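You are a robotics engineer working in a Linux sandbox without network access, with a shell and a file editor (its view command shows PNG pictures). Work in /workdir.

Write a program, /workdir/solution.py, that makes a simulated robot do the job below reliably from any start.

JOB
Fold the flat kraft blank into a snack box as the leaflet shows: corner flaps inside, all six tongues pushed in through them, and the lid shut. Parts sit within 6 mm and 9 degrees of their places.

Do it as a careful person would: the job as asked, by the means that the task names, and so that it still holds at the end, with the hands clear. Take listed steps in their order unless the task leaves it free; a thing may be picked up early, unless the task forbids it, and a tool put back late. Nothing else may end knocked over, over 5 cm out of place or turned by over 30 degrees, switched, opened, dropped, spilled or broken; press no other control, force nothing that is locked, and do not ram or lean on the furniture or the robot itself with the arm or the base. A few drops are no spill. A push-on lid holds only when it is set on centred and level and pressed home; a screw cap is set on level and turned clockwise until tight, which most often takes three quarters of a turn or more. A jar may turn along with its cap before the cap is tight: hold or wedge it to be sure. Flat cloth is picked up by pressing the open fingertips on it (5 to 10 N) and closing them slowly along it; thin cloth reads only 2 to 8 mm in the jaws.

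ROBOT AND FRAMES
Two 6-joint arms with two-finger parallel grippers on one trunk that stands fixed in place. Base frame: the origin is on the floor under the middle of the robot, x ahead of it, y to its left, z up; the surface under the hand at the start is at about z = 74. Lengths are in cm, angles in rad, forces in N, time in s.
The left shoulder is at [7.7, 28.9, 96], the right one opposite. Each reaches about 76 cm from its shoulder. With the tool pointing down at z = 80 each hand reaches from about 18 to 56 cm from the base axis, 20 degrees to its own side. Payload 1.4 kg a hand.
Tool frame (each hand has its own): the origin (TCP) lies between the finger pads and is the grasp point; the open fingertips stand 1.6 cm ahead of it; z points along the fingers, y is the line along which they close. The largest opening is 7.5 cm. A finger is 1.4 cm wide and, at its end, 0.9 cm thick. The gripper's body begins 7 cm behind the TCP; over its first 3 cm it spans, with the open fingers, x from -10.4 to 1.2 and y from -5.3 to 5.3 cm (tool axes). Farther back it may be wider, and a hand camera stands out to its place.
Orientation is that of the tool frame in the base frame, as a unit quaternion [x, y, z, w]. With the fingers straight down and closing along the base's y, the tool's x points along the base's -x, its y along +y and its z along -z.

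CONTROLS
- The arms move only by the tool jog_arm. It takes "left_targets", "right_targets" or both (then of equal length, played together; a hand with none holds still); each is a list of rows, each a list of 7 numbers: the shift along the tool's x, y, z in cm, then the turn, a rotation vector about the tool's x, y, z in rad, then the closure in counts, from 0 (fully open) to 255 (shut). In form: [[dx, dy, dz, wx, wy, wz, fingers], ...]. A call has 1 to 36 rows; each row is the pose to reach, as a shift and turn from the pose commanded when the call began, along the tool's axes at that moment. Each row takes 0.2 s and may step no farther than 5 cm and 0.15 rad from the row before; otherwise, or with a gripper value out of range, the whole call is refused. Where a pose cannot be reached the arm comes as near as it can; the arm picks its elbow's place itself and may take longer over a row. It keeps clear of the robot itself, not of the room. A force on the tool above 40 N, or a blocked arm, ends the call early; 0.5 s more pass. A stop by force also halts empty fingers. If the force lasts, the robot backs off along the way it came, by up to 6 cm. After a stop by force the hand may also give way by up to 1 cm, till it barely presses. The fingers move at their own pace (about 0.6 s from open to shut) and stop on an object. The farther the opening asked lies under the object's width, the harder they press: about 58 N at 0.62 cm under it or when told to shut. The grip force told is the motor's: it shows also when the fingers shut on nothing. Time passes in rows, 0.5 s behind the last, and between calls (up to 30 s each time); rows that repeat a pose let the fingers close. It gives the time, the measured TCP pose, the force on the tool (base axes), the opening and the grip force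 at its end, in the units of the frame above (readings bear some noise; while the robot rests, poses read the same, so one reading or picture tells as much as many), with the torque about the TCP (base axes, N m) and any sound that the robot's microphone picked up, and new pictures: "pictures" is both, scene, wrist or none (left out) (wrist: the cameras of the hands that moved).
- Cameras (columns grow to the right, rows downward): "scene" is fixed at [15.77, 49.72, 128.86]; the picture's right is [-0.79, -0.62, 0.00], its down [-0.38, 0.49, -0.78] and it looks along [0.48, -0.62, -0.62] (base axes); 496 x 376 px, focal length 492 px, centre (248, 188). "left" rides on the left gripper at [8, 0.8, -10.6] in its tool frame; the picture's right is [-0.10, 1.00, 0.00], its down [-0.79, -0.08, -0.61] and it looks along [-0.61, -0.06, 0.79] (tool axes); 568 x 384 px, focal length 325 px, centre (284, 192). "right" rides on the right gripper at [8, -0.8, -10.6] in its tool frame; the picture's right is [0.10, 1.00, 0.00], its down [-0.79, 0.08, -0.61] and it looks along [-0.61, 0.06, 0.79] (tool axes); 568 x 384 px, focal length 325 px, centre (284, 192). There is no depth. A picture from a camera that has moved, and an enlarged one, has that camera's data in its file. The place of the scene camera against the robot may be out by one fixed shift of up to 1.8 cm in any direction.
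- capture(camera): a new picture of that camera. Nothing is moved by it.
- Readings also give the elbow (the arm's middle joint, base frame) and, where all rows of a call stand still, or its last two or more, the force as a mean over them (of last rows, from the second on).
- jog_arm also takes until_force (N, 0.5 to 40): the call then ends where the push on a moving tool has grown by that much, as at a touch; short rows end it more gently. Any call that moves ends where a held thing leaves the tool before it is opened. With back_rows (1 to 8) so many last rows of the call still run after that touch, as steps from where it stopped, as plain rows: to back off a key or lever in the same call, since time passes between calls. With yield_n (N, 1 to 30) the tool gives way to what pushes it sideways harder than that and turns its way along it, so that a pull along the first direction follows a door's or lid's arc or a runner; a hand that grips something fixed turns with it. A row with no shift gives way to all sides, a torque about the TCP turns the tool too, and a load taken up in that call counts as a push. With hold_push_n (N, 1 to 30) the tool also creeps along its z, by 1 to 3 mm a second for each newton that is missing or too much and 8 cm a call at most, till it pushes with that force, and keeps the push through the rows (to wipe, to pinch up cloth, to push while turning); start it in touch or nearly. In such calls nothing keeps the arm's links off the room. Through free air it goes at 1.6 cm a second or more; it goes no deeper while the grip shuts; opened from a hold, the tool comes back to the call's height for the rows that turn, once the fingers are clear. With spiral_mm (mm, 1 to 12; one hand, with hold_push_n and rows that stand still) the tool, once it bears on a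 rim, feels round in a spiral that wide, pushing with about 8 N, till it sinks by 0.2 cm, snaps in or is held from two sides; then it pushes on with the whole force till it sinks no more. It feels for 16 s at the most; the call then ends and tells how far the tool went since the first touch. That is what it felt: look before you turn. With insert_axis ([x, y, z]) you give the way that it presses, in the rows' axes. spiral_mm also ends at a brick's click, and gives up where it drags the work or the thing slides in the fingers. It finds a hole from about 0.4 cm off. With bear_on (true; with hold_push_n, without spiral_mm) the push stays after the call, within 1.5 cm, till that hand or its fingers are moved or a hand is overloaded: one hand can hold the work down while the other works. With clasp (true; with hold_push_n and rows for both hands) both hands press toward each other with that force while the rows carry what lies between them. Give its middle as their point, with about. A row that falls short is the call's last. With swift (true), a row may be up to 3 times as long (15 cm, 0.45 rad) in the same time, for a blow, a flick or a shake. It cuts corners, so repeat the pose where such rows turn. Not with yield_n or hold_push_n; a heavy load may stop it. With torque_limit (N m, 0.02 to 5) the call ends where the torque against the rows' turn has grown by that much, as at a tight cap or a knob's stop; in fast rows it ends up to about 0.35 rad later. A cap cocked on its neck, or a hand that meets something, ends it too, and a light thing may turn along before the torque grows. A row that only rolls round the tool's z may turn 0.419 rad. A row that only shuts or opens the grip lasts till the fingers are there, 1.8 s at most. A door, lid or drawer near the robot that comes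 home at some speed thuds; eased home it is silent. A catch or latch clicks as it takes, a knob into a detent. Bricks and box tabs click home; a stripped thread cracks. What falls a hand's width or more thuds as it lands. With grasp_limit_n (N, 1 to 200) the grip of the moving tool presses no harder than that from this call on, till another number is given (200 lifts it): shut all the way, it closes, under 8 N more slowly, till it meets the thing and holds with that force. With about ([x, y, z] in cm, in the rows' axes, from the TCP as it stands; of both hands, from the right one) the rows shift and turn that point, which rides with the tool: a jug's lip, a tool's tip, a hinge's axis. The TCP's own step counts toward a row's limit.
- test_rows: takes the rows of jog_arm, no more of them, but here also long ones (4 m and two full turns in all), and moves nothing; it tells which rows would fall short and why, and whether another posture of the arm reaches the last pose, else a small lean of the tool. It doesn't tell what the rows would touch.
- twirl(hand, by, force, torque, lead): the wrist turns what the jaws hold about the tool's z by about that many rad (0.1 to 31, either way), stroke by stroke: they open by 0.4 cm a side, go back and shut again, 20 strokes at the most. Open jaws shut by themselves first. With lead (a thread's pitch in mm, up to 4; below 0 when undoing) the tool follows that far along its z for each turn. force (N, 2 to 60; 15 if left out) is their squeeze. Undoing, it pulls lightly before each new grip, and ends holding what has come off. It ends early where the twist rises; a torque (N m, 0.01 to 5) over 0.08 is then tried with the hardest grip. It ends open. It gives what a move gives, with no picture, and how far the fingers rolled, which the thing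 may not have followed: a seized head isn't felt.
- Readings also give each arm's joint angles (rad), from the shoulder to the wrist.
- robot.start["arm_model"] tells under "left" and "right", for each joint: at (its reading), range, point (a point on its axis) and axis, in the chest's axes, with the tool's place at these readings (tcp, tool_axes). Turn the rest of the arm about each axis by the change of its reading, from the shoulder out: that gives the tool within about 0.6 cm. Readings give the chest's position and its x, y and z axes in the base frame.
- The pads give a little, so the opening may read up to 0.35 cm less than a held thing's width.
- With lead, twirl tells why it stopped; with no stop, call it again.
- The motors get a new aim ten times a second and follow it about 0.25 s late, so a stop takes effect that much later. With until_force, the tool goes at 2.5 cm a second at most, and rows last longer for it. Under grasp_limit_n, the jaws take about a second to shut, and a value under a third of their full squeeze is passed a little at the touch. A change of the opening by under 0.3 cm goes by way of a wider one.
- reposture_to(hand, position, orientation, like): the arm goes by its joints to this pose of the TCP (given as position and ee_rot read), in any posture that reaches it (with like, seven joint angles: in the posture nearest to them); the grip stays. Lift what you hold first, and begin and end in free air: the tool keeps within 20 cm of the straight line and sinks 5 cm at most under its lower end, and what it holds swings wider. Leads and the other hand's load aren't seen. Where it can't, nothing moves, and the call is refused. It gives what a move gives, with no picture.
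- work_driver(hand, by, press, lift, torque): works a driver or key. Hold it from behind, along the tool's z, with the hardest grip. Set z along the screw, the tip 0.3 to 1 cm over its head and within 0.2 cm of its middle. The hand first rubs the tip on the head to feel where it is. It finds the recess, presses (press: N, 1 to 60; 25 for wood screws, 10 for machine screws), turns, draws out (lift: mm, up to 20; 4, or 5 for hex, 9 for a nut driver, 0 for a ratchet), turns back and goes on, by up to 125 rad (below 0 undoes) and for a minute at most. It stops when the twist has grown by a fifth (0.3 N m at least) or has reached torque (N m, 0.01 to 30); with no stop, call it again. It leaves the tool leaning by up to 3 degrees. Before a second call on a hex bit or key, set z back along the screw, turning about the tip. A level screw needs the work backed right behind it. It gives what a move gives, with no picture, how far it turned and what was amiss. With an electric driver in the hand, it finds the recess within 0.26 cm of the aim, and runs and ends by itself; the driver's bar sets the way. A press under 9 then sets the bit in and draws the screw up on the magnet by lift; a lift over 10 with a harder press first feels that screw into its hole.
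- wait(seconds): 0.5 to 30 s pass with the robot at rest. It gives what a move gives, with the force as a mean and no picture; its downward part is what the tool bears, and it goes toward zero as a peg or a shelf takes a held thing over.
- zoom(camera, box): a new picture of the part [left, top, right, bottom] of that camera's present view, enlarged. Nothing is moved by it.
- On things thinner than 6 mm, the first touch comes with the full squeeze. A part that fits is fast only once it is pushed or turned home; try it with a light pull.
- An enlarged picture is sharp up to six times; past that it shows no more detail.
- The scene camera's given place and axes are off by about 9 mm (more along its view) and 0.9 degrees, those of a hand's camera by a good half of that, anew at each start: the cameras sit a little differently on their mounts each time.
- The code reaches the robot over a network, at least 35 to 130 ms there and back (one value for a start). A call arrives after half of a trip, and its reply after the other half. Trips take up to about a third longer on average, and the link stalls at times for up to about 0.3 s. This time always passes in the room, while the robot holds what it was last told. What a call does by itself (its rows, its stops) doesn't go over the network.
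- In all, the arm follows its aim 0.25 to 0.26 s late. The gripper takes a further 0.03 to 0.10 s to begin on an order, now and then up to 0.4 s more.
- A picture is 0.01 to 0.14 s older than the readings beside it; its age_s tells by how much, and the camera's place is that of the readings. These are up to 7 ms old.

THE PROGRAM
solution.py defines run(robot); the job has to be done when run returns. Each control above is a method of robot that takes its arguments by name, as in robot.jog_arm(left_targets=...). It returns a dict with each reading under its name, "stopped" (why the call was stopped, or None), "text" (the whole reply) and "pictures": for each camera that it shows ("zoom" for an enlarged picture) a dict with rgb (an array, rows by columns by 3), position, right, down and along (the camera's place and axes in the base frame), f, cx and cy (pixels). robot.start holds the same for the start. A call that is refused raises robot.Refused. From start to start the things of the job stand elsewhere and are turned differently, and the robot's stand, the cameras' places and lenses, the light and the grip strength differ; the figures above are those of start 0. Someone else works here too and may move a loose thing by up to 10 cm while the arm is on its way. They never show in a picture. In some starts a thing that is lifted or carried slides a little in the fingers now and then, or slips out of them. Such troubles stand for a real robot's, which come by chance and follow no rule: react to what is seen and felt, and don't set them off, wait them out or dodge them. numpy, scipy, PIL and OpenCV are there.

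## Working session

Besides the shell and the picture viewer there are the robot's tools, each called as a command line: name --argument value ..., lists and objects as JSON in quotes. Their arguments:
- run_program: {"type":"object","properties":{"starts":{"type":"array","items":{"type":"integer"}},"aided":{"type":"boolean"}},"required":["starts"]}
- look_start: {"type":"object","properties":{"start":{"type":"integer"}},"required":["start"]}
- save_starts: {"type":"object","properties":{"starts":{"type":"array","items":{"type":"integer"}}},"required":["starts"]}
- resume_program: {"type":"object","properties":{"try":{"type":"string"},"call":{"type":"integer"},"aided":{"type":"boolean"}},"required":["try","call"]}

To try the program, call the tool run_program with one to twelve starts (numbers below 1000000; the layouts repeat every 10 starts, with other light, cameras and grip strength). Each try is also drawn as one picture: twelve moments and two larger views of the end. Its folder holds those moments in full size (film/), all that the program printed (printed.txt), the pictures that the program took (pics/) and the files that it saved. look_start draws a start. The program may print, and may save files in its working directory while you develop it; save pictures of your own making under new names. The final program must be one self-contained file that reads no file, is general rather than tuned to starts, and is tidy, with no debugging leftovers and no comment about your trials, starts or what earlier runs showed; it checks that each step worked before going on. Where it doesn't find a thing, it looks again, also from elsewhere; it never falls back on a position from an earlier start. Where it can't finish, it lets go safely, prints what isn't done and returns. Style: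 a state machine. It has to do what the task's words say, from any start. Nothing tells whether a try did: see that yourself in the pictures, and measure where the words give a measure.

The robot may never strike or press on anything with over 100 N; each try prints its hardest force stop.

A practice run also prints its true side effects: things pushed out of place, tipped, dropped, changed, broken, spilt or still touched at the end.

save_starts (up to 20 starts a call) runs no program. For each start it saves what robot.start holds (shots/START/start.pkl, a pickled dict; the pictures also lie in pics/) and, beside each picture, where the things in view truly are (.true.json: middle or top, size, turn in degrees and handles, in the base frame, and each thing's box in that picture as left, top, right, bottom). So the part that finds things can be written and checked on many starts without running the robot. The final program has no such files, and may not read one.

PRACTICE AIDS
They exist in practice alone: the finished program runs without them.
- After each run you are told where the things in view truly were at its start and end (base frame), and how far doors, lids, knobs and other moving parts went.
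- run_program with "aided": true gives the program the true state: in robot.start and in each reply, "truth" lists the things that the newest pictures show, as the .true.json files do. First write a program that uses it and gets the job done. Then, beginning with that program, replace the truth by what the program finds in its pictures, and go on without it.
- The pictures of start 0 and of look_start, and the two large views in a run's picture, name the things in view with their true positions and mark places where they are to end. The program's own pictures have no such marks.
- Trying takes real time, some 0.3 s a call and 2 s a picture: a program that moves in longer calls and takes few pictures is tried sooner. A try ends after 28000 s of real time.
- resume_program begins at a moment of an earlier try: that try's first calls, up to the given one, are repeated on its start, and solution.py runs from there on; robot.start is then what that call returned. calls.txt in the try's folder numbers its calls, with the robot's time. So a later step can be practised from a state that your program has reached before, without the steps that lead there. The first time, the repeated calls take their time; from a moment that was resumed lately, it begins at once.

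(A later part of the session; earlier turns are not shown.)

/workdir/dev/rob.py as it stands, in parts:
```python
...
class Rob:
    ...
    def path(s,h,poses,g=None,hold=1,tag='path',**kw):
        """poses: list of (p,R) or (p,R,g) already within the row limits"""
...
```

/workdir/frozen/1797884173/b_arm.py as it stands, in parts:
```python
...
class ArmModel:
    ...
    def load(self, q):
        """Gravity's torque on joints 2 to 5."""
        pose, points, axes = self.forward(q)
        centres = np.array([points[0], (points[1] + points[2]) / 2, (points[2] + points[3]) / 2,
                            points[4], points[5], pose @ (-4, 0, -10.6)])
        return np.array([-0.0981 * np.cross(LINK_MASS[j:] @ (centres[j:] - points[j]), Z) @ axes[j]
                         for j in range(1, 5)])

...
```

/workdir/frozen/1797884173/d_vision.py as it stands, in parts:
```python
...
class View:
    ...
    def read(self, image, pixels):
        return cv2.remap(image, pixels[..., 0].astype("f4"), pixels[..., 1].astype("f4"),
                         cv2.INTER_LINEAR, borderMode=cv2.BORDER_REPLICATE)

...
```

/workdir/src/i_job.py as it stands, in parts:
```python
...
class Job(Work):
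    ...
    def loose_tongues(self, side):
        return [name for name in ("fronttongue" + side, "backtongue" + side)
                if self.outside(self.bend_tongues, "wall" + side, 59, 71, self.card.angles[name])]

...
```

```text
truly, parts that move: kraft snack box left lid skirt turns from 90 (shut) to 0 (open) degrees: 12 at the start, 12 to 149.1 on the way, 87.8 at the end; kraft snack box left front corner flap turns from 90 (shut) to 0 (open) degrees: -0 at the start, -0 to 150.5 on the way, 90.4 at the end; kraft snack box left lid tongue turns from 36 (shut) to 0 (open) degrees: -0 at the start, -0 to 73.8 on the way, 41.3 at the end; kraft snack box left back tongue turns from 65 (shut) to 0 (open) degrees: -0 at the start, -0 to 87.7 on the way, 67.2 at the end; kraft snack box left back corner flap turns from 90 (shut) to 0 (open) degrees: 0 at the start, 0 to 145.5 on the way, 89.3 at the end; kraft snack box left front tongue turns from 65 (shut) to 0 (open) degrees: -0 at the start, -0 to 86.3 on the way, 58.4 at the end; kraft snack box left lid corner flap turns from 90 (shut) to 0 (open) degrees: -0 at the start, -0.1 to 166.8 on the way, 125.7 at the end; kraft snack box left wall turns from 90 (shut) to 0 (open) degrees: 12 at the start, 12 to 137.5 on the way, 90 at the end

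start 39: the program ran to its end; ended at 1594 s after 831 calls; force stops 0; side effects: none; picture: runs/076_start39/film.png
truly, at the start (base frame, cm): kraft snack box middle [45.8, -3.4, 74.0], turned -21.0 degrees; kraft snack box left back tongue middle [36.4, 4.5, 75.0], turned to -0.0 degrees (shut 65.0, open 0.0); kraft snack box left wall middle [36.6, 0.2, 74.7], turned to 12.0 degrees (shut 90.0, open 0.0); kraft snack box left back corner flap middle [41.0, 7.6, 74.0], turned to 0.0 degrees (shut 90.0, open 0.0); kraft snack box left front tongue middle [33.6, -2.8, 75.0], turned to -0.0 degrees (shut 65.0, open 0.0); kraft snack box left lid skirt middle [44.0, 16.6, 74.3], turned to 12.0 degrees (shut 90.0, open 0.0); kraft snack box left front corner flap middle [33.7, -7.9, 74.7], turned to -0.0 degrees (shut 90.0, open 0.0); kraft snack box left lid tongue middle [45.0, 20.2, 74.4], turned to -0.0 degrees (shut 36.0, open 0.0); kraft snack box back wall middle [49.0, 4.9, 74.0], turned to -0.0 degrees (shut 90.0, open 0.0); kraft snack box front wall middle [42.6, -11.6, 74.7], turned to 12.0 degrees (shut 90.0, open 0.0); kraft snack box left lid corner flap middle [46.5, 23.4, 74.3], turned to -0.0 degrees (shut 90.0, open 0.0); kraft snack box lid middle [52.3, 13.4, 74.0], turned to -0.0 degrees (shut 90.0, open 0.0); large gold collar middle [43.5, -25.0, 75.7], turned -90.0 degrees; kraft snack box right front corner flap middle [51.6, -14.9, 74.7], turned to -0.0 degrees (shut 90.0, open 0.0); kraft snack box lid lip middle [54.9, 20.2, 74.4], turned to 12.0 degrees (shut 90.0, open 0.0); kraft snack box right back corner flap middle [56.7, 1.5, 74.0], turned to 0.0 degrees (shut 90.0, open 0.0)
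truly, at the end (base frame, cm): large gold collar middle [43.5, -25.0, 75.7], turned -90.0 degrees; kraft snack box right lid corner flap middle [42.1, 12.9, 78.8], turned to 91.8 degrees (shut 90.0, open 0.0); kraft snack box right lid tongue middle [41.9, 12.2, 78.6], turned to 33.8 degrees (shut 36.0, open 0.0); kraft snack box right lid skirt middle [39.8, 9.1, 79.0], turned to 90.0 degrees (shut 90.0, open 0.0); kraft snack box right wall middle [40.4, 8.8, 77.1], turned to 90.2 degrees (shut 90.0, open 0.0); kraft snack box lid lip middle [49.3, 10.8, 78.9], turned to 83.4 degrees (shut 90.0, open 0.0); kraft snack box lid middle [46.4, 5.5, 80.4], turned to 91.8 degrees (shut 90.0, open 0.0); tower base middle [44.5, -44.5, 75.7], turned -90.0 degrees; kraft snack box back wall middle [43.6, 0.4, 77.3], turned to 88.5 degrees (shut 90.0, open 0.0); kraft tape roll middle [54.5, 39.5, 75.8], turned -90.0 degrees; kraft snack box left lid corner flap middle [54.9, 5.7, 78.8], turned to 92.6 degrees (shut 90.0, open 0.0); kraft snack box left lid tongue middle [54.7, 5.2, 78.5], turned to 36.0 degrees (shut 36.0, open 0.0); small gold collar middle [61.0, -27.5, 75.5], turned -90.0 degrees; kraft snack box left lid skirt middle [53.1, 1.7, 79.0], turned to 84.5 degrees (shut 90.0, open 0.0); kraft snack box left wall middle [52.4, 2.1, 77.1], turned to 90.2 degrees (shut 90.0, open 0.0); thumb nut middle [62.0, -41.5, 75.8], turned 90.0 degrees
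truly, parts that move: kraft snack box left back tongue turns from 65 (shut) to 0 (open) degrees: -0 at the start, -0 to 84.8 on the way, 68.8 at the end; kraft snack box left wall turns from 90 (shut) to 0 (open) degrees: 12 at the start, 12 to 138.1 on the way, 90.2 at the end; kraft snack box left back corner flap turns from 90 (shut) to 0 (open) degrees: 0 at the start, 0 to 152.3 on the way, 89.7 at the end; kraft snack box left front tongue turns from 65 (shut) to 0 (open) degrees: -0 at the start, -0 to 94.9 on the way, 48.1 at the end; kraft snack box left lid skirt turns from 90 (shut) to 0 (open) degrees: 12 at the start, 12 to 152.2 on the way, 84.5 at the end; kraft snack box left front corner flap turns from 90 (shut) to 0 (open) degrees: -0 at the start, -0.2 to 152.4 on the way, 89.8 at the end; kraft snack box left lid tongue turns from 36 (shut) to 0 (open) degrees: -0 at the start, -0 to 81.4 on the way, 36 at the end; kraft snack box back wall turns from 90 (shut) to 0 (open) degrees: -0 at the start, -1.2 to 90.9 on the way, 88.5 at the end
```

```bash
cd /workdir; for s in 30 31 32 33 34 35 36 37 38 39; do echo "== $s"; grep -h "FINAL" runs/076_start$s/log.txt | cut -c1-330; grep -h "^TROUBLE" runs/076_start$s/log.txt | cut -c1-150 | head -5; grep "^STATE" runs/076_start$s/log.txt | awk '{printf "%s%s ",$3,($4 ~ /^t=/ ? "" : ":"$4)}' | sed 's/set_corner_flap://g; s/bend_tongues/bend/g; s/find calibrate//; s/set_//g; s/push_lid_tongue:/push/g' | cut -c1-700; echo; done
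```

```text
== 30
FINAL BAD fronttongueL,fronttongueR floor=89 front=89 lid=91 lip=83 wallL=90 frontflapL=90? backflapL=90 skirtL=90 lidflapL=93 fronttongueL=46? backtongueL=66? lidtongueL=41 wallR=90 frontflapR=90 backflapR=90 skirtR=91 lidflapR=92 fronttongueR=47? backtongueR=64? lidtongueR=35 ([46.2, 0.4, 74.0], 150.0, 0)
 place frontflapL frontflapR backflapL backflapR bend:wallR bend:wallR lean_wall:wallR bend:wallL bend:wallL bend:wallL lean_wall:wallL roll_up shut_wall:wallR slide_out tuck_flaps skirt:skirtR skirt:skirtL lid_flap:lidflapR lid_flap:lidflapR lid_flap:lidflapL pushlidtongueR pushlidtongueL stand_up shut_lid press_lip 

== 31
FINAL BAD floor,front,lid,lip,wallL,skirtL,lidflapL,lidtongueL,wallR,skirtR,lidflapR,lidtongueR floor=-40? front=6? lid=-3? lip=12? wallL=66? frontflapL=86? backflapL=86? skirtL=12? lidflapL=-0? fronttongueL=59? backtongueL=60? lidtongueL=-0? wallR=65? frontflapR=89? backflapR=87? skirtR=12? lidflapR=-0? fronttongueR=72? backton
TROUBLE 333 a move ended early: stopped in row 5 (right hand): the force on the tool passed its limit at 40 N (the readings are from after the stop); 
TROUBLE 680 the card is not to be seen < roll_up push_wall survey
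TROUBLE 692 the card is not to be seen < look_again survey
TROUBLE 708 the card is not to be seen < look_again survey
TROUBLE 723 the card is not to be seen < look_again survey
 place frontflapL frontflapR backflapL backflapR bend:wallR bend:wallR bend:wallR look_again bend:wallR bend:wallR bend:wallR lean_wall:wallR bend:wallL bend:wallL lean_wall:wallL roll_up look_again look_again look_again look_again look_again look_again look_again look_again look_again 

== 32
FINAL BAD floor,front,lid,lip,wallL,skirtL,lidflapL,fronttongueL,lidtongueL,wallR,skirtR,lidflapR,lidtongueR floor=55? front=63? lid=-10? lip=12? wallL=75? frontflapL=90? backflapL=90? skirtL=12? lidflapL=-0? fronttongueL=26? backtongueL=59? lidtongueL=-0? wallR=64? frontflapR=87? backflapR=84? skirtR=12? lidflapR=0? fronttongue
TROUBLE 463 the card is not where it was < bend_tongues crease sight
TROUBLE 581 the card is not to be seen < roll_up push_wall survey
TROUBLE 594 the card is not to be seen < look_again survey
TROUBLE 611 the card is not to be seen < look_again survey
TROUBLE 628 the card is not to be seen < look_again survey
 place frontflapL frontflapL frontflapR backflapL backflapR bend:wallR bend:wallR bend:wallR lean_wall:wallR bend:wallL look_again bend:wallL lean_wall:wallL roll_up look_again look_again look_again look_again look_again look_again look_again look_again look_again 

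== 33
FINAL BAD lid,fronttongueL,lidtongueL,fronttongueR,lidtongueR floor=88? front=88 lid=-7 lip=83 wallL=90? frontflapL=90? backflapL=90? skirtL=82? lidflapL=95 fronttongueL=42? backtongueL=70? lidtongueL=-0 wallR=90 frontflapR=90 backflapR=90 skirtR=84 lidflapR=91 fronttongueR=43 backtongueR=64 lidtongueR=49 ([57.7, 8.3, 79.7], 90.
TROUBLE 1009 the card is not where it was < push_lid_tongue poke sight
TROUBLE 1128 the card is not to be seen < set_skirt set_upright survey
 place place frontflapL frontflapR backflapL backflapR bend:wallR bend:wallR lean_wall:wallR bend:wallL lean_wall:wallL roll_up shut_wall:wallR slide_out tuck_flaps skirt:skirtR skirt:skirtL lid_flap:lidflapR lid_flap:lidflapL pushlidtongueR pushlidtongueR pushlidtongueR pushlidtongueR pushlidtongueR pushlidtongueR pushlidtongueR skirt:skirtR pushlidtongueR look_again pushlidtongueR slide_out tuck_flaps skirt:skirtR look_again 

== 34
FINAL BAD lid,lip,skirtL,lidflapL,lidtongueL,wallR,skirtR,lidflapR,lidtongueR floor=87? front=90? lid=-10? lip=12? wallL=82? frontflapL=89? backflapL=92? skirtL=12? lidflapL=-0? fronttongueL=63? backtongueL=72? lidtongueL=-0? wallR=65? frontflapR=91? backflapR=88? skirtR=12? lidflapR=-0? fronttongueR=62? backtongueR=71? lidtongu
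TROUBLE 452 the card is not to be seen < lean_wall set_upright survey
TROUBLE 464 the card is not to be seen < look_again survey
TROUBLE 520 the card is not to be seen < roll_up push_wall survey
TROUBLE 533 the card is not to be seen < look_again survey
TROUBLE 551 the card is not to be seen < look_again survey
 place frontflapL frontflapR backflapL backflapR bend:wallR lean_wall:wallR bend:wallL lean_wall:wallL roll_up lean_wall:wallL look_again look_again roll_up look_again look_again look_again look_again look_again look_again look_again look_again look_again 

== 35
FINAL BAD fronttongueL,fronttongueR floor=89 front=89 lid=91 lip=83 wallL=90 frontflapL=90? backflapL=89 skirtL=89 lidflapL=91 fronttongueL=45? backtongueL=70? lidtongueL=35 wallR=90 frontflapR=90 backflapR=89 skirtR=90 lidflapR=92 fronttongueR=40? backtongueR=68? lidtongueR=35 ([45.9, -1.7, 74.0], 160.0, 0)
TROUBLE 621 a move ended early: stopped in row 1 (right hand): the held thing left the tool; the commanded pose is now the measured one < push_lid_ton
TROUBLE 703 a move ended early: stopped in row 1 (right hand): the held thing left the tool; the commanded pose is now the measured one < push_lid_ton
TROUBLE 755 a move ended early: stopped in row 2 (right hand): the held thing left the tool; the commanded pose is now the measured one < push_lid_ton
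 place frontflapL frontflapR backflapL backflapR bend:wallR lean_wall:wallR bend:wallL lean_wall:wallL roll_up shut_wall:wallR slide_out tuck_flaps skirt:skirtR skirt:skirtL lid_flap:lidflapR lid_flap:lidflapL pushlidtongueR look_again skirt:skirtL lid_flap:lidflapL pushlidtongueR look_again skirt:skirtR pushlidtongueR look_again pushlidtongueR pushlidtongueL stand_up shut_lid press_lip 

== 36
FINAL BAD fronttongueL,fronttongueR floor=89 front=89 lid=91 lip=83 wallL=90 frontflapL=90? backflapL=89 skirtL=84 lidflapL=92 fronttongueL=50? backtongueL=70? lidtongueL=35 wallR=90 frontflapR=90 backflapR=90 skirtR=88 lidflapR=93 fronttongueR=50? backtongueR=67? lidtongueR=39 ([46.5, -2.1, 74.0], 156.0, 0)
TROUBLE 666 a move ended early: stopped in row 1 (right hand): the held thing left the tool; the commanded pose is now the measured one < push_lid_ton
 place frontflapL frontflapR frontflapR backflapL backflapR bend:wallR lean_wall:wallR bend:wallL lean_wall:wallL roll_up shut_wall:wallR slide_out tuck_flaps skirt:skirtR skirt:skirtL lid_flap:lidflapR lid_flap:lidflapR lid_flap:lidflapL pushlidtongueR look_again lid_flap:lidflapL pushlidtongueR pushlidtongueL stand_up shut_lid press_lip 

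== 37
FINAL BAD fronttongueR floor=89 front=89 lid=91 lip=83 wallL=90 frontflapL=90? backflapL=89 skirtL=91 lidflapL=92 fronttongueL=58? backtongueL=68? lidtongueL=34 wallR=90 frontflapR=90 backflapR=90 skirtR=90 lidflapR=92 fronttongueR=48? backtongueR=72? lidtongueR=33 ([46.6, 0.7, 74.0], 151.0, 0)
 place place frontflapL frontflapR backflapL backflapR bend:wallR bend:wallR bend:wallR lean_wall:wallR bend:wallL bend:wallL bend:wallL lean_wall:wallL roll_up shut_wall:wallL shut_wall:wallR slide_out tuck_flaps skirt:skirtR skirt:skirtL lid_flap:lidflapR lid_flap:lidflapR lid_flap:lidflapL pushlidtongueR pushlidtongueL stand_up shut_lid press_lip 

== 38
FINAL BAD lid,lidflapL,fronttongueR floor=88 front=88 lid=78 lip=84 wallL=90 frontflapL=90 backflapL=89 skirtL=88 lidflapL=126 fronttongueL=58? backtongueL=67 lidtongueL=41? wallR=90 frontflapR=90 backflapR=89 skirtR=81 lidflapR=93 fronttongueR=47? backtongueR=71? lidtongueR=39 ([44.6, 9.9, 74.0], 166.0, 0)
TROUBLE 462 the card is not where it was < bend_tongues crease sight
TROUBLE 831 a move ended early: stopped in row 1 (right hand): the held thing left the tool; the commanded pose is now the measured one < push_lid_ton
TROUBLE 968 the card is not to be seen < push_lid_tongue survey
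TROUBLE 993 the card is not where it was < push_lid_tongue poke sight
TROUBLE 1046 the card is not to be seen < push_lid_tongue survey
 place place frontflapL frontflapR backflapL backflapR bend:wallR bend:wallR bend:wallR bend:wallR lean_wall:wallR bend:wallL look_again bend:wallL lean_wall:wallL roll_up shut_wall:wallR shut_wall:wallL slide_out tuck_flaps skirt:skirtR skirt:skirtL lid_flap:lidflapR lid_flap:lidflapR lid_flap:lidflapL pushlidtongueR look_again skirt:skirtR skirt:skirtL lid_flap:lidflapL pushlidtongueR look_again pushlidtongueL look_again pushlidtongueL look_again stand_up shut_lid shut_lid shut_lid shut_lid shut_lid shut_lid shut_lid shut_lid shut_lid 

== 39
FINAL BAD fronttongueL,fronttongueR floor=88 front=89 lid=92 lip=83 wallL=90 frontflapL=90? backflapL=90 skirtL=84 lidflapL=93 fronttongueL=48? backtongueL=69? lidtongueL=36 wallR=90 frontflapR=90 backflapR=90 skirtR=90 lidflapR=92 fronttongueR=44? backtongueR=67? lidtongueR=34 ([46.4, 5.5, 74.0], 151.0, 0)
 place place frontflapL frontflapR backflapL backflapL backflapR bend:wallR lean_wall:wallR bend:wallL lean_wall:wallL roll_up shut_wall:wallR slide_out tuck_flaps skirt:skirtR skirt:skirtL lid_flap:lidflapR lid_flap:lidflapL pushlidtongueR pushlidtongueL stand_up shut_lid press_lip 
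```

```bash
cd /workdir; cat > dev/tl.py <<'EOF'
"""timeline of true angles: tl.py RUN name [name..]"""
import sys,glob,pickle,re; sys.path.insert(0,'/workdir/dev'); from xp import *
run=sys.argv[1]; names=sys.argv[2:]
st={int(l.split()[1]):' '.join(l.split()[2:4]).split(' t=')[0] for l in open(f'/workdir/runs/{run}/log.txt') if l.startswith('STATE')}
last=None
for f in sorted(glob.glob(f'/workdir/runs/{run}/seen_*.pkl')+glob.glob(f'/workdir/runs/{run}/zoom_*.pkl'),key=lambda f:int(re.findall(r'(\d+)\.pkl',f)[0])):
    n=int(re.findall(r'(\d+)\.pkl',f)[0]); t=pickle.load(open(f,'rb'))[2]
    v=[t.get(k) for k in names]
    if any(x is not None for x in v) and v!=last: print(n,st[max(k for k in st if k<n)],*['-' if x is None else '%.0f'%x for x in v],end=' | ')
    last=v
print()
EOF
for s in 30 35 36 39; do python3 dev/tl.py 076_start$s fronttongueL fronttongueR frontflapL frontflapR | sed 's/.*lean_wall wallL/lean/' | cut -c1-420; grep -h "squeezed\|tucked\|door" runs/076_start$s/log.txt | cut -c1-170; done
```

```text
lean 67 69 90 88 | 573 roll_up 67 69 90 88 | 594 shut_wall wallR - - 90 89 | 613 slide_out 69 72 90 105 | 636 tuck_flaps 46 33 90 90 | 664 set_skirt skirtR - 40 90 90 | 693 set_skirt skirtL - 42 90 90 | 721 set_lid_flap lidflapR - 44 90 90 | 750 set_lid_flap lidflapR - 45 90 90 | 778 set_lid_flap lidflapL - 45 90 90 | 824 push_lid_tongue lidtongueR - 46 90 90 | 867 push_lid_tongue lidtongueL 46 46 90 90 | 887 stand_u
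   door floor=90.6 front=91.1 wallL=81.9 frontflapL=89.5 backflapL=89.1 box=[43.4, 0.2] 91 t91 
   door floor=90.6 front=91.1 wallR=81.8 frontflapR=89.5 backflapR=89.0 box=[43.4, 0.1] 91 t91 
   squeezed floor=89.1 front=88.9 wallL=89.9 wallR=90.4 frontflapL=89.7 frontflapR=105.0 backflapL=89.3 backflapR=91.8 box=[43.6, 0.3] 91 t89 
   tucked wallL=90.4 frontflapL=89.9 backflapL=90.0 box=[57.5, -0.3] 91 t88 
   tucked wallR=90.4 frontflapR=89.9 backflapR=96.9 box=[57.5, -1.1] 87 t88 
99 place -0 -0 - 0 | 131 set_corner_flap frontflapL -0 -0 87 0 | 159 set_corner_flap frontflapR -0 -0 87 90 | 211 set_corner_flap backflapR -0 -0 87 90 | 277 bend_tongues wallR -0 67 87 90 | 305 lean_wall wallR - 67 87 90 | 372 bend_tongues wallL 67 - 87 89 | 440 roll_up 67 67 89 89 | 460 shut_wall wallR - 67 89 90 | 478 slide_out - 70 90 105 | 501 tuck_flaps 45 37 90 90 | 529 set_skirt skirtR 45 - 90 90 | 557 set_sk
   door floor=90.7 front=91.1 wallL=81.5 frontflapL=89.5 backflapL=89.1 box=[44.1, 2.8] 91 t91 
   door floor=89.8 front=91.1 wallR=81.7 frontflapR=89.5 backflapR=88.9  
   squeezed floor=88.2 front=88.6 wallL=90.1 wallR=89.8 frontflapL=89.7 frontflapR=104.1 backflapL=89.9 backflapR=89.6 box=[44.5, 3.1] 92 t88 
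   tucked wallL=90.3 frontflapL=89.9 backflapL=89.8 box=[58.1, -2.8] 89 t88 
   tucked wallR=90.4 frontflapR=90.0 backflapR=90.2 box=[57.8, -3.5] 87 t88 
lean 67 68 88 88 | 459 roll_up 67 68 89 88 | 479 shut_wall wallR - 68 89 89 | 497 slide_out - 70 101 91 | 520 tuck_flaps - 45 90 90 | 548 set_skirt skirtR - - 90 90 | 576 set_skirt skirtL - - 90 90 | 604 set_lid_flap lidflapR - - 90 90 | 658 set_lid_flap lidflapL - - 90 90 | 682 look_again 50 - 90 90 | 709 set_lid_flap lidflapL 50 50 90 90 | 754 push_lid_tongue lidtongueR 50 50 90 90 | 793 push_lid_tongue lidtongueL 
   door floor=90.6 front=91.1 wallL=81.0 frontflapL=89.5 backflapL=89.0 box=[44.5, -0.4] 89 t91 
   door floor=90.0 front=91.1 wallR=81.8 frontflapR=89.5 backflapR=89.0 box=[44.6, -0.4] 89 t90 
   squeezed floor=88.8 front=88.8 wallL=90.7 wallR=90.4 frontflapL=106.1 frontflapR=91.3 backflapL=105.9 backflapR=91.3 box=[45.0, -0.4] 89 t87 
   tucked wallL=90.3 frontflapL=89.9 backflapL=91.6 box=[57.8, -3.4] 92 t88 
   tucked wallR=90.3 frontflapR=90.0 backflapR=90.6 box=[58.1, -4.0] 87 t88 
lean 67 62 90 92 | 486 roll_up 67 62 90 92 | 506 shut_wall wallR - 62 90 92 | 524 slide_out - - 90 106 | 548 tuck_flaps - - 90 90 | 632 set_lid_flap lidflapR - - 90 90 | 708 push_lid_tongue lidtongueR 48 44 90 90 | 749 push_lid_tongue lidtongueL 48 44 90 90 | 768 stand_up 48 - 90 90 | 
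   door floor=90.6 front=91.1 wallL=81.6 frontflapL=89.9 backflapL=89.0 box=[43.1, 5.2] 92 t91 
   door floor=90.6 front=91.1 wallR=81.8 frontflapR=91.8 backflapR=89.0 box=[43.1, 5.2] 92 t91 
   squeezed floor=88.1 front=87.9 wallL=86.6 wallR=87.0 frontflapL=99.3 frontflapR=99.6 backflapL=90.8 backflapR=90.8 box=[43.6, 5.3] 93 t88 
   tucked wallL=90.4 frontflapL=90.0 backflapL=90.0 box=[57.4, 5.5] 92 t88 
   tucked wallR=90.3 frontflapR=89.9 backflapR=93.0 box=[57.5, 5.0] 88 t88 
```

```bash
cd /workdir; for s in 31 32 34; do echo "== $s"; awk '/^STATE.*roll_up/{f=1} /^STATE.*look_again/{f=0} f' runs/076_start$s/log.txt | grep -v "stops so far" | cut -c1-190 | head -48; done
```

```text
== 31
STATE 632 roll_up  t=796 cpu=53
   LAG [-0.79 -0.49 -0.52]
   LAG [-0.19 -0.99  1.08]
   edge 3 -0.61 -0.02
   begun -0.57 0.67
   risen -1.32 0.67
   roll -0.09 [-1.74 -0.88  0.46]
   roll 14.93 [-2.2  -0.41  0.06]
   roll 29.94 [-2.88 -0.02 -0.33]
   roll 44.96 [-3.3   0.04 -0.92]
   roll 59.97 [-2.91  0.29 -1.13]
   roll 74.99 [-2.36  0.57 -1.17]
   roll 90.0 [-1.3   0.47 -1.02]
   rolled [-1.21  0.31 -0.7 ] [-3.24 -2.4  -4.02]
   rolled floor=? front=? wallL=? wallR=? box=[18.6, -17.2] 85 t133 
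   door floor=? front=? wallL=? frontflapL=? backflapL=? box=[18.7, -17.3] 85 t133 
   shoved [ 4.67 -0.19  0.34] [-0.22  0.03 -0.26]
   shoved floor=? front=? wallL=? wallR=? box=[18.7, -17.3] 85 t133 
  SEEN 680 t=878 (341, 704) [53.2 -1.3] 90.7 lid=87? lip=-1? wallR=88? skirtR=-1?
TROUBLE 680 the card is not to be seen < roll_up push_wall survey
roll up: the card is not to be seen
== 32
STATE 540 roll_up  t=665 cpu=43
   edge 3 0.44 -0.01
   begun 0.21 0.39
   risen 0.1 0.24
   roll -0.49 [-0.04 -0.47  0.33]
   roll 14.59 [-0.19 -0.61  0.05]
   roll 29.67 [-0.38 -0.61 -0.01]
   roll 44.75 [-0.81 -0.6  -0.02]
   roll 59.84 [-1.99 -0.45 -0.43]
   roll 74.92 [-2.16 -0.38 -0.99]
   rolled [-1.   -0.29 -0.68] [-0.12 -0.05 -0.17]
   rolled floor=82.7 front=91.1 wallL=65.5 wallR=64.4 box=[48.1, 6.8] 90 t83 
   door floor=82.5 front=91.1 wallL=85.0 frontflapL=90.4 backflapL=108.0 box=[48.1, 6.9] 90 t82 
   shoved [4.58 0.06 0.49] [ 0.47 -0.14 -0.18]
   shoved floor=60.8 front=91.1 wallL=75.0 wallR=64.4 box=[50.2, 6.9] 90 t61 
  NOTE 574 None ['heard: thud, thud']
  SEEN 581 t=738 (302, 677) [53.1  0.6] 91.8 front=85? lid=119? lip=14? wallR=71? skirtR=14?
TROUBLE 581 the card is not to be seen < roll_up push_wall survey
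roll up: the card is not to be seen
== 34
STATE 389 roll_up  t=490 cpu=35
   edge 3 0.37 0.02
   begun 0.11 0.27
   risen -0.13 0.27
   roll -0.63 [-0.41 -0.3   0.45]
   roll 14.47 [-0.35 -0.3  -0.05]
   roll 29.58 [-0.45 -0.39  0.08]
   roll 44.68 [-0.84 -0.37 -0.08]
   roll 59.79 [-1.95 -0.28 -0.39]
   roll 74.89 [-2.16 -0.16 -0.96]
   rolled [-1.34 -0.12 -0.74] [-0.29  0.09 -0.45]
   rolled floor=83.3 front=91.1 wallL=65.1 wallR=64.9 box=[47.4, 5.8] 91 t83 
   door floor=83.3 front=91.1 wallL=82.2 frontflapL=89.5 backflapL=102.9 box=[47.5, 5.8] 90 t83 
   shoved [ 5.74 -0.06  0.44] [ 0.65 -0.06 -0.25]
   shoved floor=56.1 front=91.1 wallL=82.2 wallR=64.9 box=[50.0, 5.8] 90 t56 
  SEEN 430 t=551 (1211, 1366) [52.1  6.2] 90.4 floor=19 front=88 backtongueL=67(71) wallR=65 backflapR=89
STATE 430 lean_wall wallL t=551 cpu=41
  SEEN 452 t=590 (927, 1237) [52.2  6.2] 90.4 floor=10(-0) front=57(52) wallL=122(63) frontflapL=118(88) backtongueL=67(71) backflapR=93(88)
TROUBLE 452 the card is not to be seen < lean_wall set_upright survey
lean wall wallL: the card is not to be seen
STATE 479 roll_up  t=670 cpu=89
   edge 0 -1.0 -0.11
   risen -0.47 0.07
   roll -0.41 [-0.61 -0.2   0.42]
   roll 14.66 [-0.6  -0.4  -0.15]
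   roll 29.73 [-0.78 -0.38 -0.12]
   roll 44.8 [-1.29 -0.39 -0.18]
   roll 59.86 [-2.27 -0.29 -0.71]
   roll 74.93 [-1.68 -0.06 -1.1 ]
   rolled [-1.07  0.01 -0.98] [-0.31  0.06 -0.45]
   rolled floor=87.6 front=91.1 wallL=65.1 wallR=64.9 box=[47.0, 6.0] 90 t88 
   door floor=87.5 front=91.1 wallL=82.0 frontflapL=89.5 backflapL=91.0 box=[47.2, 6.1] 90 t87 
   shoved [5.   0.13 0.37] [ 0.21  0.26 -0.59]
   shoved floor=87.4 front=91.1 wallL=82.0 wallR=65.0 box=[49.5, 6.2] 90 t64 
  NOTE 512 None ['heard: thud']
  SEEN 520 t=733 (226, 622) [46.6  3.3] 91.6 front=118? lid=-5? wallL=63? skirtL=10?
TROUBLE 520 the card is not to be seen < roll_up push_wall survey
roll up: the card is not to be seen
```

```bash
cd /workdir; grep -h "rolled\|roll 90\|roll 89" runs/076_start3[035-9]/log.txt | cut -c1-120; grep -c LAG runs/076_start3?/log.txt | tr '\n' ' '; echo; awk '/^STATE.*bend_tongues/{f=1} /^STATE.*roll_up/{f=0} f' runs/076_start31/log.txt | grep -v "stops so far\|edge\|begun\|risen" | cut -c1-230 | head -80
```

```text
   roll 90.0 [-0.07 -0.2  -0.25]
   rolled [-0.21 -0.12 -0.24] [-0.15  0.05 -0.37]
   rolled floor=90.6 front=91.1 wallL=65.5 wallR=63.3 box=[43.3, 0.1] 90 t91 
   roll 90.0 [-0.03 -0.51 -0.15]
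   rolled [-0.08 -0.35 -0.13] [-0.16 -0.1  -0.4 ]
   rolled floor=90.7 front=91.1 wallL=64.7 wallR=63.2 box=[42.5, 9.1] 89 t91 
   roll 90.0 [ 0.05 -0.37 -0.33]
   rolled [-0.17 -0.11 -0.34] [-0.25 -0.19 -0.49]
   rolled floor=90.6 front=91.1 wallL=64.9 wallR=64.3 box=[44.0, 2.7] 90 t91 
   roll 90.0 [ 0.09 -0.29 -0.15]
   rolled [-0.07 -0.15 -0.1 ] [-0.16 -0.13 -0.26]
   rolled floor=90.8 front=91.1 wallL=65.1 wallR=64.8 box=[44.5, -0.5] 90 t92 
   roll 90.0 [ 0.62 -0.32 -0.01]
   rolled [ 0.26 -0.25  0.08] [-0.19 -0.12 -0.5 ]
   rolled floor=91.1 front=91.1 wallL=63.9 wallR=64.9 box=[43.0, 0.5] 90 t95 
   roll 90.0 [-0.15 -0.41 -0.11]
   rolled [-0.19 -0.22 -0.06] [-0.29 -0.38 -0.45]
   rolled floor=90.6 front=91.1 wallL=63.8 wallR=65.5 box=[44.8, 5.0] 87 t91 
   roll 90.0 [ 0.06 -0.17 -0.11]
   rolled [-0.11 -0.11 -0.16] [-0.23 -0.18 -0.4 ]
   rolled floor=90.6 front=91.1 wallL=65.4 wallR=65.4 box=[43.1, 5.1] 92 t91 
runs/076_start30/log.txt:0 runs/076_start31/log.txt:27 runs/076_start32/log.txt:0 runs/076_start33/log.txt:0 runs/076_start34/log.txt:0 runs/076_start35/log.txt:0 runs/076_start36/log.txt:1 runs/076_start37/log.txt:0 runs/076_start38/log.txt:0 runs/076_start39/log.txt:0 
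STATE 209 bend_tongues wallR t=281 cpu=23
   HOLD fronttongueR (0.45, 0) 0
   sight (222, 242) [-0.08 -0.15 -0.07] 80.3
   gripped wallR=80.4 fronttongueR=96.3  gap=0.51 off=[ 0.14 -0.05  0.19]
   swept wallR=87.0 fronttongueR=110.7  gap=0.58 off=[0.14 0.44 0.09]
   back wallR=79.4 fronttongueR=100.4  gap=0.53 off=[0.22 0.17 0.14]
   ruled wallR=74.9 fronttongueR=52.2  gap=3.04 off=[-0.06 -0.07  0.06]
   HOLD backtongueR (0.75, 0) 0
   sight (271, 323) [-0.2   0.03  0.08] 75.3
   gripped wallR=62.7 backtongueR=54.3  gap=0.35 off=[ 0.2   1.06 -0.29]
   swept wallR=88.9 backtongueR=52.3  gap=0.68 off=[0.17 0.4  0.2 ]
   back wallR=81.0 backtongueR=45.4  gap=0.57 off=[0.25 0.11 0.3 ]
   ruled wallR=72.1 backtongueR=25.8  gap=2.98 off=[-0.05  0.03  0.01]
  SEEN 277 t=364 (1201, 1307) [52.6  7.5] 89.4 wallR=72 fronttongueR=65(71) backtongueR=65(26)
   gauge fronttongueR 72 13.97
   GAUGE fronttongueR 70.5 71.3
   gauge backtongueR 30 10.19
   GAUGE backtongueR 28.5 25.8
STATE 284 bend_tongues wallR t=370 cpu=27
   HOLD backtongueR (0.55, 0) 1
   sight (286, 313) [-0.25  0.07  0.06] 72.4
   gripped wallR=64.5 backtongueR=47.5  gap=0.37 off=[ 0.16  0.54 -0.22]
   swept wallR=87.4 backtongueR=51.7  gap=0.63 off=[0.15 0.32 0.1 ]
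   back wallR=80.2 backtongueR=44.6  gap=0.59 off=[ 0.23 -0.01  0.22]
   ruled wallR=72.4 backtongueR=27.3  gap=2.99 off=[-0.13  0.03 -0.04]
  SEEN 315 t=404 (1200, 1295) [52.7  7.4] 89.2 wallR=73 backtongueR=65(27)
   gauge backtongueR 32 10.42
   GAUGE backtongueR 30.5 27.3
STATE 319 bend_tongues wallR t=408 cpu=30
   HOLD backtongueR (0.6, 0.2) 2
   sight (286, 310) [-0.28  0.1   0.06] 72.8
   gripped wallR=69.1 backtongueR=27.3  gap=0.65 off=[ 0.19  0.23 -0.11]
TROUBLE 333 a move ended early: stopped in row 5 (right hand): the force on the tool passed its limit at 40 N (the readings are from after the stop); the commanded pose is now the measured one < bend_tongues crease follow move pla
bend tongues wallR: a move ended early: stopped in row 5 (right hand): the force on the tool passed its limit at 40 N (the readings are from after the stop); the commanded pose is now the measured one
STATE 341 look_again  t=430 cpu=31
  SEEN 349 t=441 (1652, 1775) [52.8  5.1] 89.2 frontflapL=86? backflapL=86 wallR=57 frontflapR=88 backtongueR=31(17)
STATE 349 bend_tongues wallR t=441 cpu=35
   LAG [-0.93 -0.34 -0.76]
   LAG [-0.05 -0.69  0.75]
   HOLD backtongueR (0.6, -0.2) 3
   sight (304, 332) [-0.21 -0.12 -0.04] 70.8
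   gripped wallR=65.4 backtongueR=64.9  gap=0.48 off=[-0.09  0.24 -0.21]
   swept wallR=90.7 backtongueR=92.6  gap=0.62 off=[-0.09 -0.07  0.04]
   back wallR=81.8 backtongueR=80.7  gap=0.6 off=[-0.01 -0.28  0.14]
   ruled wallR=80.5 backtongueR=75.5  gap=2.95 off=[-0.04 -0.66  0.77]
  SEEN 397 t=503 (1152, 1219) [52.8  5.2] 89.2 wallR=80 frontflapR=90 backtongueR=65(76)
   gauge backtongueR 77 20.72
   GAUGE backtongueR 75.5 75.5
STATE 401 bend_tongues wallR t=507 cpu=38
   LAG [-0.94 -0.37 -0.64]
   HOLD backtongueR (0.45, 0) 4
   LAG [ 0.   -0.64  0.79]
   sight (298, 324) [-0.18 -0.05 -0.02] 79.6
   gripped wallR=77.2 backtongueR=71.2  gap=0.5 off=[-0.04 -0.01 -0.09]
   swept wallR=87.6 backtongueR=88.5  gap=0.6 off=[-0.12  0.08 -0.08]
   back wallR=80.6 backtongueR=80.3  gap=0.57 off=[-0.02 -0.31  0.07]
   ruled wallR=79.3 backtongueR=72.2  gap=2.97 off=[-0.06 -0.68  0.82]
  SEEN 436 t=549 (1191, 1290) [52.9  5.2] 89.3 wallR=79 backtongueR=65(74)
   gauge backtongueR 75 20.22
   GAUGE backtongueR 73.5 73.7
STATE 440 bend_tongues wallR t=553 cpu=41
   LAG [-0.89 -0.46 -0.7 ]
  SEEN 452 t=566 (1182, 1272) [52.9  5.2] 89.2
STATE 452 lean_wall wallR t=566 cpu=42
  SEEN 473 t=595 (1289, 1365) [53.   5.3] 89.3 wallR=62
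STATE 473 bend_tongues wallL t=595 cpu=43
   LAG [-0.28 -0.79  0.8 ]
   LAG [-0.93 -0.35 -0.51]
   HOLD fronttongueL (0.6, 0) 0
   LAG [-0.91 -0.17 -0.82]
   sight (190, 212) [-0.01  0.07 -0.07] 79.1
   gripped wallL=79.1 fronttongueL=49.8  gap=0.55 off=[-0.08  0.08 -0.1 ]
   swept wallL=84.0 fronttongueL=80.3  gap=0.54 off=[-0.14 -0.67 -0.2 ]
   back wallL=76.3 fronttongueL=68.5  gap=0.52 off=[-0.04 -0.26 -0.2 ]
   ruled wallL=65.4 fronttongueL=51.2  gap=3.0 off=[-0.9  -0.32 -0.83]
   HOLD backtongueL (0.75, 0) 0
   LAG [-0.72 -0.33 -0.63]
   sight (229, 264) [-0.21 -0.06  0.21] 49.7
   gripped wallL=67.9 backtongueL=-0.0  gap=0.0 off=[0.73 0.18 2.25]
   swept wallL=104.0 backtongueL=2.8  gap=0.0 off=[-0.79 -0.45 -0.86]
```

```bash
cd /workdir; cat > dev/cr.py <<'EOF'
"""crease table with holds: cr.py RUNPREFIX"""
import sys,glob,re
rows=[]
for f in sorted(glob.glob(f'/workdir/runs/{sys.argv[1]}*/log.txt')):
    L=open(f).read().split('\n'); cur=None
    for l in L:
        w=l.split()
        if l.startswith('   HOLD'):
            cur=dict(run=f.split('/')[-2][-2:],t=w[1].replace('tongue',''),hold=''.join(w[2:-1]),k=w[-1],s='',g='',sw='',r='',fin=''); rows.append(cur)
        elif cur and l.startswith('   sight') and not cur['s']: cur['s']=re.search(r'\[.*\]',l).group(0).replace('  ',' ')+' '+w[-1]
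        elif cur and w and w[0] in('gripped','swept','ruled'):
            v=re.findall(r'=(-?[\d.]+|\?)',l); off=re.search(r'\[.*\]',l).group(0)
            cur[{'gripped':'g','swept':'sw','ruled':'r'}[w[0]]]=(f'{v[0]}/{v[1]} g{v[2]} {off}' if w[0]=='gripped' else f'{v[0]}/{v[1]}')
        elif l.startswith('   GAUGE') and 'lid' not in l:
            for r in rows[::-1]:
                if r['t']==w[1].replace('tongue',''): r['fin']=f'{w[2]}({w[3]})'; break
for r in sorted(rows,key=lambda r:(r['t'],r['hold'])) if len(sys.argv)>2 else rows: print(r['run'],r['t'],r['hold'],r['k'],'|',re.sub(' +',' ',r['s']),'|',re.sub(' +',' ',r['g']),'|',r['sw'],'|',r['r'],'|',r['fin'])
EOF
python3 dev/cr.py 076 s | sed 's/\b0\./\./g'
```

```text
30 backL (.45,0) 0 | [-.33 .03 .15] 75.3 | 76.2/25.8 g0.79 [.25 .07 .03] | 87.4/50.5 | 73.1/23.8 | 23.5(23.8)
32 backL (.45,0) 0 | [-.07 .13 -.22] 50.0 |  |  |  | 
30 backL (.55,0) 1 | [-.19 -.03 .08] 72.9 | 69.7/50.5 g0.49 [ .07 -.25 -.06] | 91.6/57.7 | 73.3/29.2 | 30.5(29.2)
31 backL (.55,0) 1 | [-.05 -.08 .04] 68.1 | 69.9/81.4 g0.55 [.03 .08 .06] | 87.2/87.3 | 68.3/46.9 | 62.5(60.1)
32 backL (.55,0) 1 | [-.09 -.16 .06] 70.5 | 68.8/36.7 g0.48 [-.16 .01 -.23] | 85.2/73.0 | 73.9/56.6 | 58.5(57.6)
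37 backL (.55,0) 1 | [-.24 .09 .03] 74.4 | 66.1/56.1 g0.41 [ .19 -.49 -.27] | 86.6/54.3 | 71.7/30.7 | 27.5(30.7)
33 backL (.6,0) 0 | [-.07 -.04 .11] 72.1 | 75.1/45.3 g0.58 [.11 .19 .13] | 91.5/97.8 | 76.3/51.3 | 69.5(68.6)
34 backL (.6,0) 0 | [-.27 -. .22] 73.9 | 73.3/69.7 g0.46 [-.03 .03 .02] | 89.7/85.0 | 73.0/55.2 | 66.5(67.4)
35 backL (.6,0) 0 | [-.14 -.08 .21] 75.0 | 75.0/72.7 g0.54 [.04 .05 .02] | 89.3/87.5 | 75.8/55.6 | 66.5(68.3)
36 backL (.6,0) 0 | [-.22 .03 .2 ] 75.7 | 73.6/79.9 g0.51 [ .13 -.25 .11] | 91.7/102.9 | 75.0/51.0 | 67.5(67.9)
37 backL (.6,0) 0 | [-.36 .07 .07] 74.3 | 71.3/42.5 g0.51 [ .11 -.19 .01] | 90.8/55.6 | 74.2/27.6 | 18.5(27.6)
38 backL (.6,0) 0 | [-.08 -.15 .01] 73.9 | 74.7/73.7 g0.55 [-.03 .12 .03] | 89.7/87.7 | 75.1/54.2 | 66.5(65.8)
30 backL (.6,.2) 2 | [-.09 -.07 .04] 73.0 | 73.8/51.8 g0.52 [.19 .11 .01] | 87.5/84.6 | 74.7/52.1 | 65.5(65.5)
37 backL (.6,.2) 2 | [-.21 .24 -.01] 71.9 | 71.1/53.6 g0.49 [.16 . .06] | 88.8/96.8 | 74.5/50.8 | 66.5(67.0)
31 backL (.75,0) 0 | [-.21 -.06 .21] 49.7 | 67.9/-.0 g0.0 [.73 .18 2.25] | 104.0/2.8 | 106.4/6.4 | -1.5(1.4)
39 backL (.75,0) 0 | [-.16 .01 -.01] 74.8 | 75.1/70.6 g0.53 [-.07 -.03 -. ] | 90.5/84.8 | 75.7/55.5 | 68.5(67.3)
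30 backR (.45,0) 0 | [-.2 -.04 -.01] 70.5 | 71.5/95.7 g0.48 [.08 .11 .09] | 93.6/114.8 | 74.6/55.6 | 75.5(75.1)
31 backR (.45,0) 4 | [-.18 -.05 -.02] 79.6 | 77.2/71.2 g0.5 [-.04 -.01 -.09] | 87.6/88.5 | 79.3/72.2 | 73.5(73.7)
34 backR (.45,0) 0 | [-.16 .06 .07] 74.8 | 75.2/48.0 g0.56 [ .07 -.04 .08] | 88.9/101.8 | 75.8/54.1 | 69.5(70.6)
30 backR (.55,0) 1 | [-.16 -.03 .07] 73.5 | 66.1/61.0 g0.48 [-.23 .37 -.34] | 88.2/84.0 | 74.0/43.7 | 65.5(64.1)
31 backR (.55,0) 1 | [-.25 .07 .06] 72.4 | 64.5/47.5 g0.37 [ .16 .54 -.22] | 87.4/51.7 | 72.4/27.3 | 30.5(27.3)
32 backR (.55,0) 1 | [-.12 .14 .02] 76.9 | 65.5/59.6 g0.32 [ .27 .91 -.37] | 87.6/78.4 | 75.5/50.6 | 62.5(62.1)
31 backR (.6,-.2) 3 | [-.21 -.12 -.04] 70.8 | 65.4/64.9 g0.48 [-.09 .24 -.21] | 90.7/92.6 | 80.5/75.5 | 75.5(75.5)
32 backR (.6,0) 0 | [-.15 .14 .08] 73.7 | 76.3/44.8 g0.64 [ .11 -.13 .11] | 90.3/56.4 | 75.2/27.8 | 27.5(27.8)
38 backR (.6,0) 0 | [-.09 .08 .03] 71.8 | 74.2/45.0 g0.59 [ .1 -.11 .13] | 91.6/98.8 | 75.2/50.4 | 66.5(67.5)
39 backR (.6,0) 0 | [-.1 .07 .01] 73.6 | 68.2/64.8 g0.46 [ . .38 -.15] | 88.7/85.1 | 74.9/48.3 | 63.5(63.7)
31 backR (.6,.2) 2 | [-.28 .1 .06] 72.8 | 69.1/27.3 g0.65 [ .19 .23 -.11] |  |  | 
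31 backR (.75,0) 0 | [-.2 .03 .08] 75.3 | 62.7/54.3 g0.35 [ .2 1.06 -.29] | 88.9/52.3 | 72.1/25.8 | 28.5(25.8)
33 backR (.75,0) 0 | [-.2 -.01 .05] 73.9 | 72.1/67.3 g0.49 [-.03 -.01 .02] | 88.0/80.8 | 74.7/49.7 | 63.5(63.3)
35 backR (.75,0) 0 | [.04 .03 .01] 74.2 | 69.8/70.6 g0.51 [ .19 .41 -.13] | 89.1/89.5 | 75.9/50.7 | 65.5(66.3)
36 backR (.75,0) 0 | [ .03 -.01 .04] 72.3 | 71.0/71.9 g0.5 [-.03 .12 -.07] | 90.8/88.1 | 74.7/51.9 | 65.5(65.4)
37 backR (.75,0) 0 | [-.19 .12 -.08] 73.7 | 77.6/87.4 g0.56 [ .15 -.06 .24] | 94.8/104.8 | 76.2/55.5 | 71.5(71.6)
30 frontL (.45,0) 0 | [-.04 .01 -.03] 79.8 | 79.2/43.9 g0.57 [-.09 .09 -.13] | 87.1/83.9 | 74.8/58.5 | 65.5(66.8)
32 frontL (.45,0) 0 | [-.08 .18 -. ] 80.0 | 74.5/39.1 g0.53 [ .18 -.39 -.08] | 87.5/53.4 | 70.5/25.9 | 
36 frontL (.45,0) 0 | [-.15 .09 .05] 80.2 | 79.4/84.6 g0.5 [-.01 .02 -. ] | 88.3/99.0 | 75.5/50.3 | 66.5(67.2)
37 frontL (.45,0) 0 | [-.22 .22 -.05] 78.4 | 75.7/77.9 g0.48 [-.02 .04 -.08] | 84.6/93.2 | 73.8/50.6 | 67.5(67.3)
31 frontL (.55,0) 1 | [-.02 -.13 -.03] 80.3 | 79.4/69.0 g0.51 [ .06 -.01 -.08] | 84.0/80.8 | 68.2/46.9 | 61.5(59.2)
38 frontL (.55,0) 1 | [-.09 -.12 .05] 78.8 | 79.3/74.6 g0.54 [.04 .16 .04] | 87.1/86.3 | 74.3/53.7 | 64.5(67.6)
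31 frontL (.6,0) 0 | [-.01 .07 -.07] 79.1 | 79.1/49.8 g0.55 [-.08 .08 -.1 ] | 84.0/80.3 | 65.4/51.2 | 57.5(55.1)
33 frontL (.6,0) 0 | [-.06 .11 -.07] 78.7 | 75.7/65.6 g0.52 [ .01 -.1 -.21] | 84.5/77.8 | 72.0/60.3 | 62.5(61.7)
35 frontL (.6,0) 0 | [-.11 .09 .04] 79.9 | 81.1/87.1 g0.56 [.15 .08 .14] | 89.1/97.7 | 74.5/? | 65.5(66.7)
38 frontL (.6,0) 0 | [-.05 -.02 .04] 77.8 |  |  |  | 
39 frontL (.6,0) 0 | [-.16 .3 -.07] 79.8 | 79.6/81.1 g0.51 [.11 .07 .06] | 87.3/94.9 | 74.9/51.2 | 65.5(66.8)
34 frontL (.75,0) 0 | [ .03 -.04 .05] 79.6 | 80.9/53.8 g0.52 [.07 .07 .01] | 89.2/85.9 | 73.7/59.3 | 62.5(62.8)
31 frontR (.45,0) 0 | [-.08 -.15 -.07] 80.3 | 80.4/96.3 g0.51 [ .14 -.05 .19] | 87.0/110.7 | 74.9/52.2 | 70.5(71.3)
34 frontR (.45,0) 0 | [ .01 -.13 -.08] 79.3 | 74.2/64.0 g0.49 [-.22 .08 -.35] | 83.2/78.4 | 74.3/58.8 | 62.5(62.1)
36 frontR (.45,0) 0 | [ .01 -.05 -.02] 79.1 | 79.2/56.1 g0.52 [ .07 -.03 .04] | 86.7/96.4 | 73.1/52.3 | 67.5(68.3)
30 frontR (.55,0) 1 | [-.04 -.17 -.01] 74.3 | 74.1/85.1 g0.5 [ .2 -.1 .03] | 89.6/100.1 | 73.3/51.8 | 68.5(68.5)
32 frontR (.55,0) 1 | [-.05 .09 -.04] 75.0 | 74.1/83.6 g0.52 [.04 .02 . ] | 88.5/95.8 | 77.0/56.6 | 73.5(73.9)
33 frontR (.55,0) 1 | [-.11 .05 -.07] 74.3 | 67.4/61.8 g0.42 [ .06 .4 -.27] | 85.1/83.1 | 75.3/54.8 | 66.5(65.8)
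38 frontR (.55,0) 1 | [-.22 .14 .02] 75.4 | 67.1/54.2 g0.46 [ .48 .49 -.03] | 85.1/66.6 | 70.4/52.0 | 52.5(52.1)
38 frontR (.6,-.2) 3 | [-.24 .3 .03] 80.9 | 81.5/72.1 g0.54 [ .03 -.05 .1 ] | 87.6/84.3 | 77.2/57.5 | 63.5(63.3)
37 frontR (.6,0) 0 | [-.06 .04 -.09] 79.7 | 70.5/62.9 g0.33 [ .36 .73 -.21] | 86.3/92.4 | 74.3/53.0 | 67.5(69.8)
38 frontR (.6,0) 0 | [-.05 -.03 -.09] 79.5 | 78.9/41.0 g0.56 [ .21 -.03 .03] | 86.1/52.3 | 72.4/25.1 | 22.5(25.1)
32 frontR (.6,.2) 2 | [-.06 -. -.03] 75.2 | 71.8/70.0 g0.5 [-.15 -. -.15] | 86.8/85.2 | 74.7/53.6 | 67.5(67.6)
38 frontR (.6,.2) 2 | [-.22 .11 .01] 70.6 | 43.3/9.0 g0.07 [ .31 1.43 -1.34] | 47.2/11.5 | 62.0/20.7 | -1.5(20.7)
30 frontR (.75,0) 0 | [-.07 -.16 -.02] 77.9 | 72.5/37.4 g0.52 [ .18 .28 -.11] | 88.2/51.3 | 70.8/24.6 | 20.5(24.6)
32 frontR (.75,0) 0 | [-.04 -.13 -.03] 79.1 | 76.3/66.2 g0.5 [ .1 -. -.17] | 84.4/78.0 | 73.6/54.7 | 57.5(56.8)
33 frontR (.75,0) 0 | [-.08 .02 -.09] 77.3 | 72.6/38.6 g0.48 [ .19 .38 -.08] | 86.9/50.1 | 73.5/23.8 | 22.5(23.8)
35 frontR (.75,0) 0 | [ .02 -.07 -.05] 79.0 | 76.5/67.0 g0.46 [.11 .19 .04] | 88.9/92.3 | 74.8/52.1 | 65.5(66.6)
39 frontR (.75,0) 0 | [-.06 -.09 -.06] 80.3 | 76.1/63.8 g0.49 [-. .14 -.08] | 85.3/77.8 | 73.6/52.4 | 62.5(61.7)
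```

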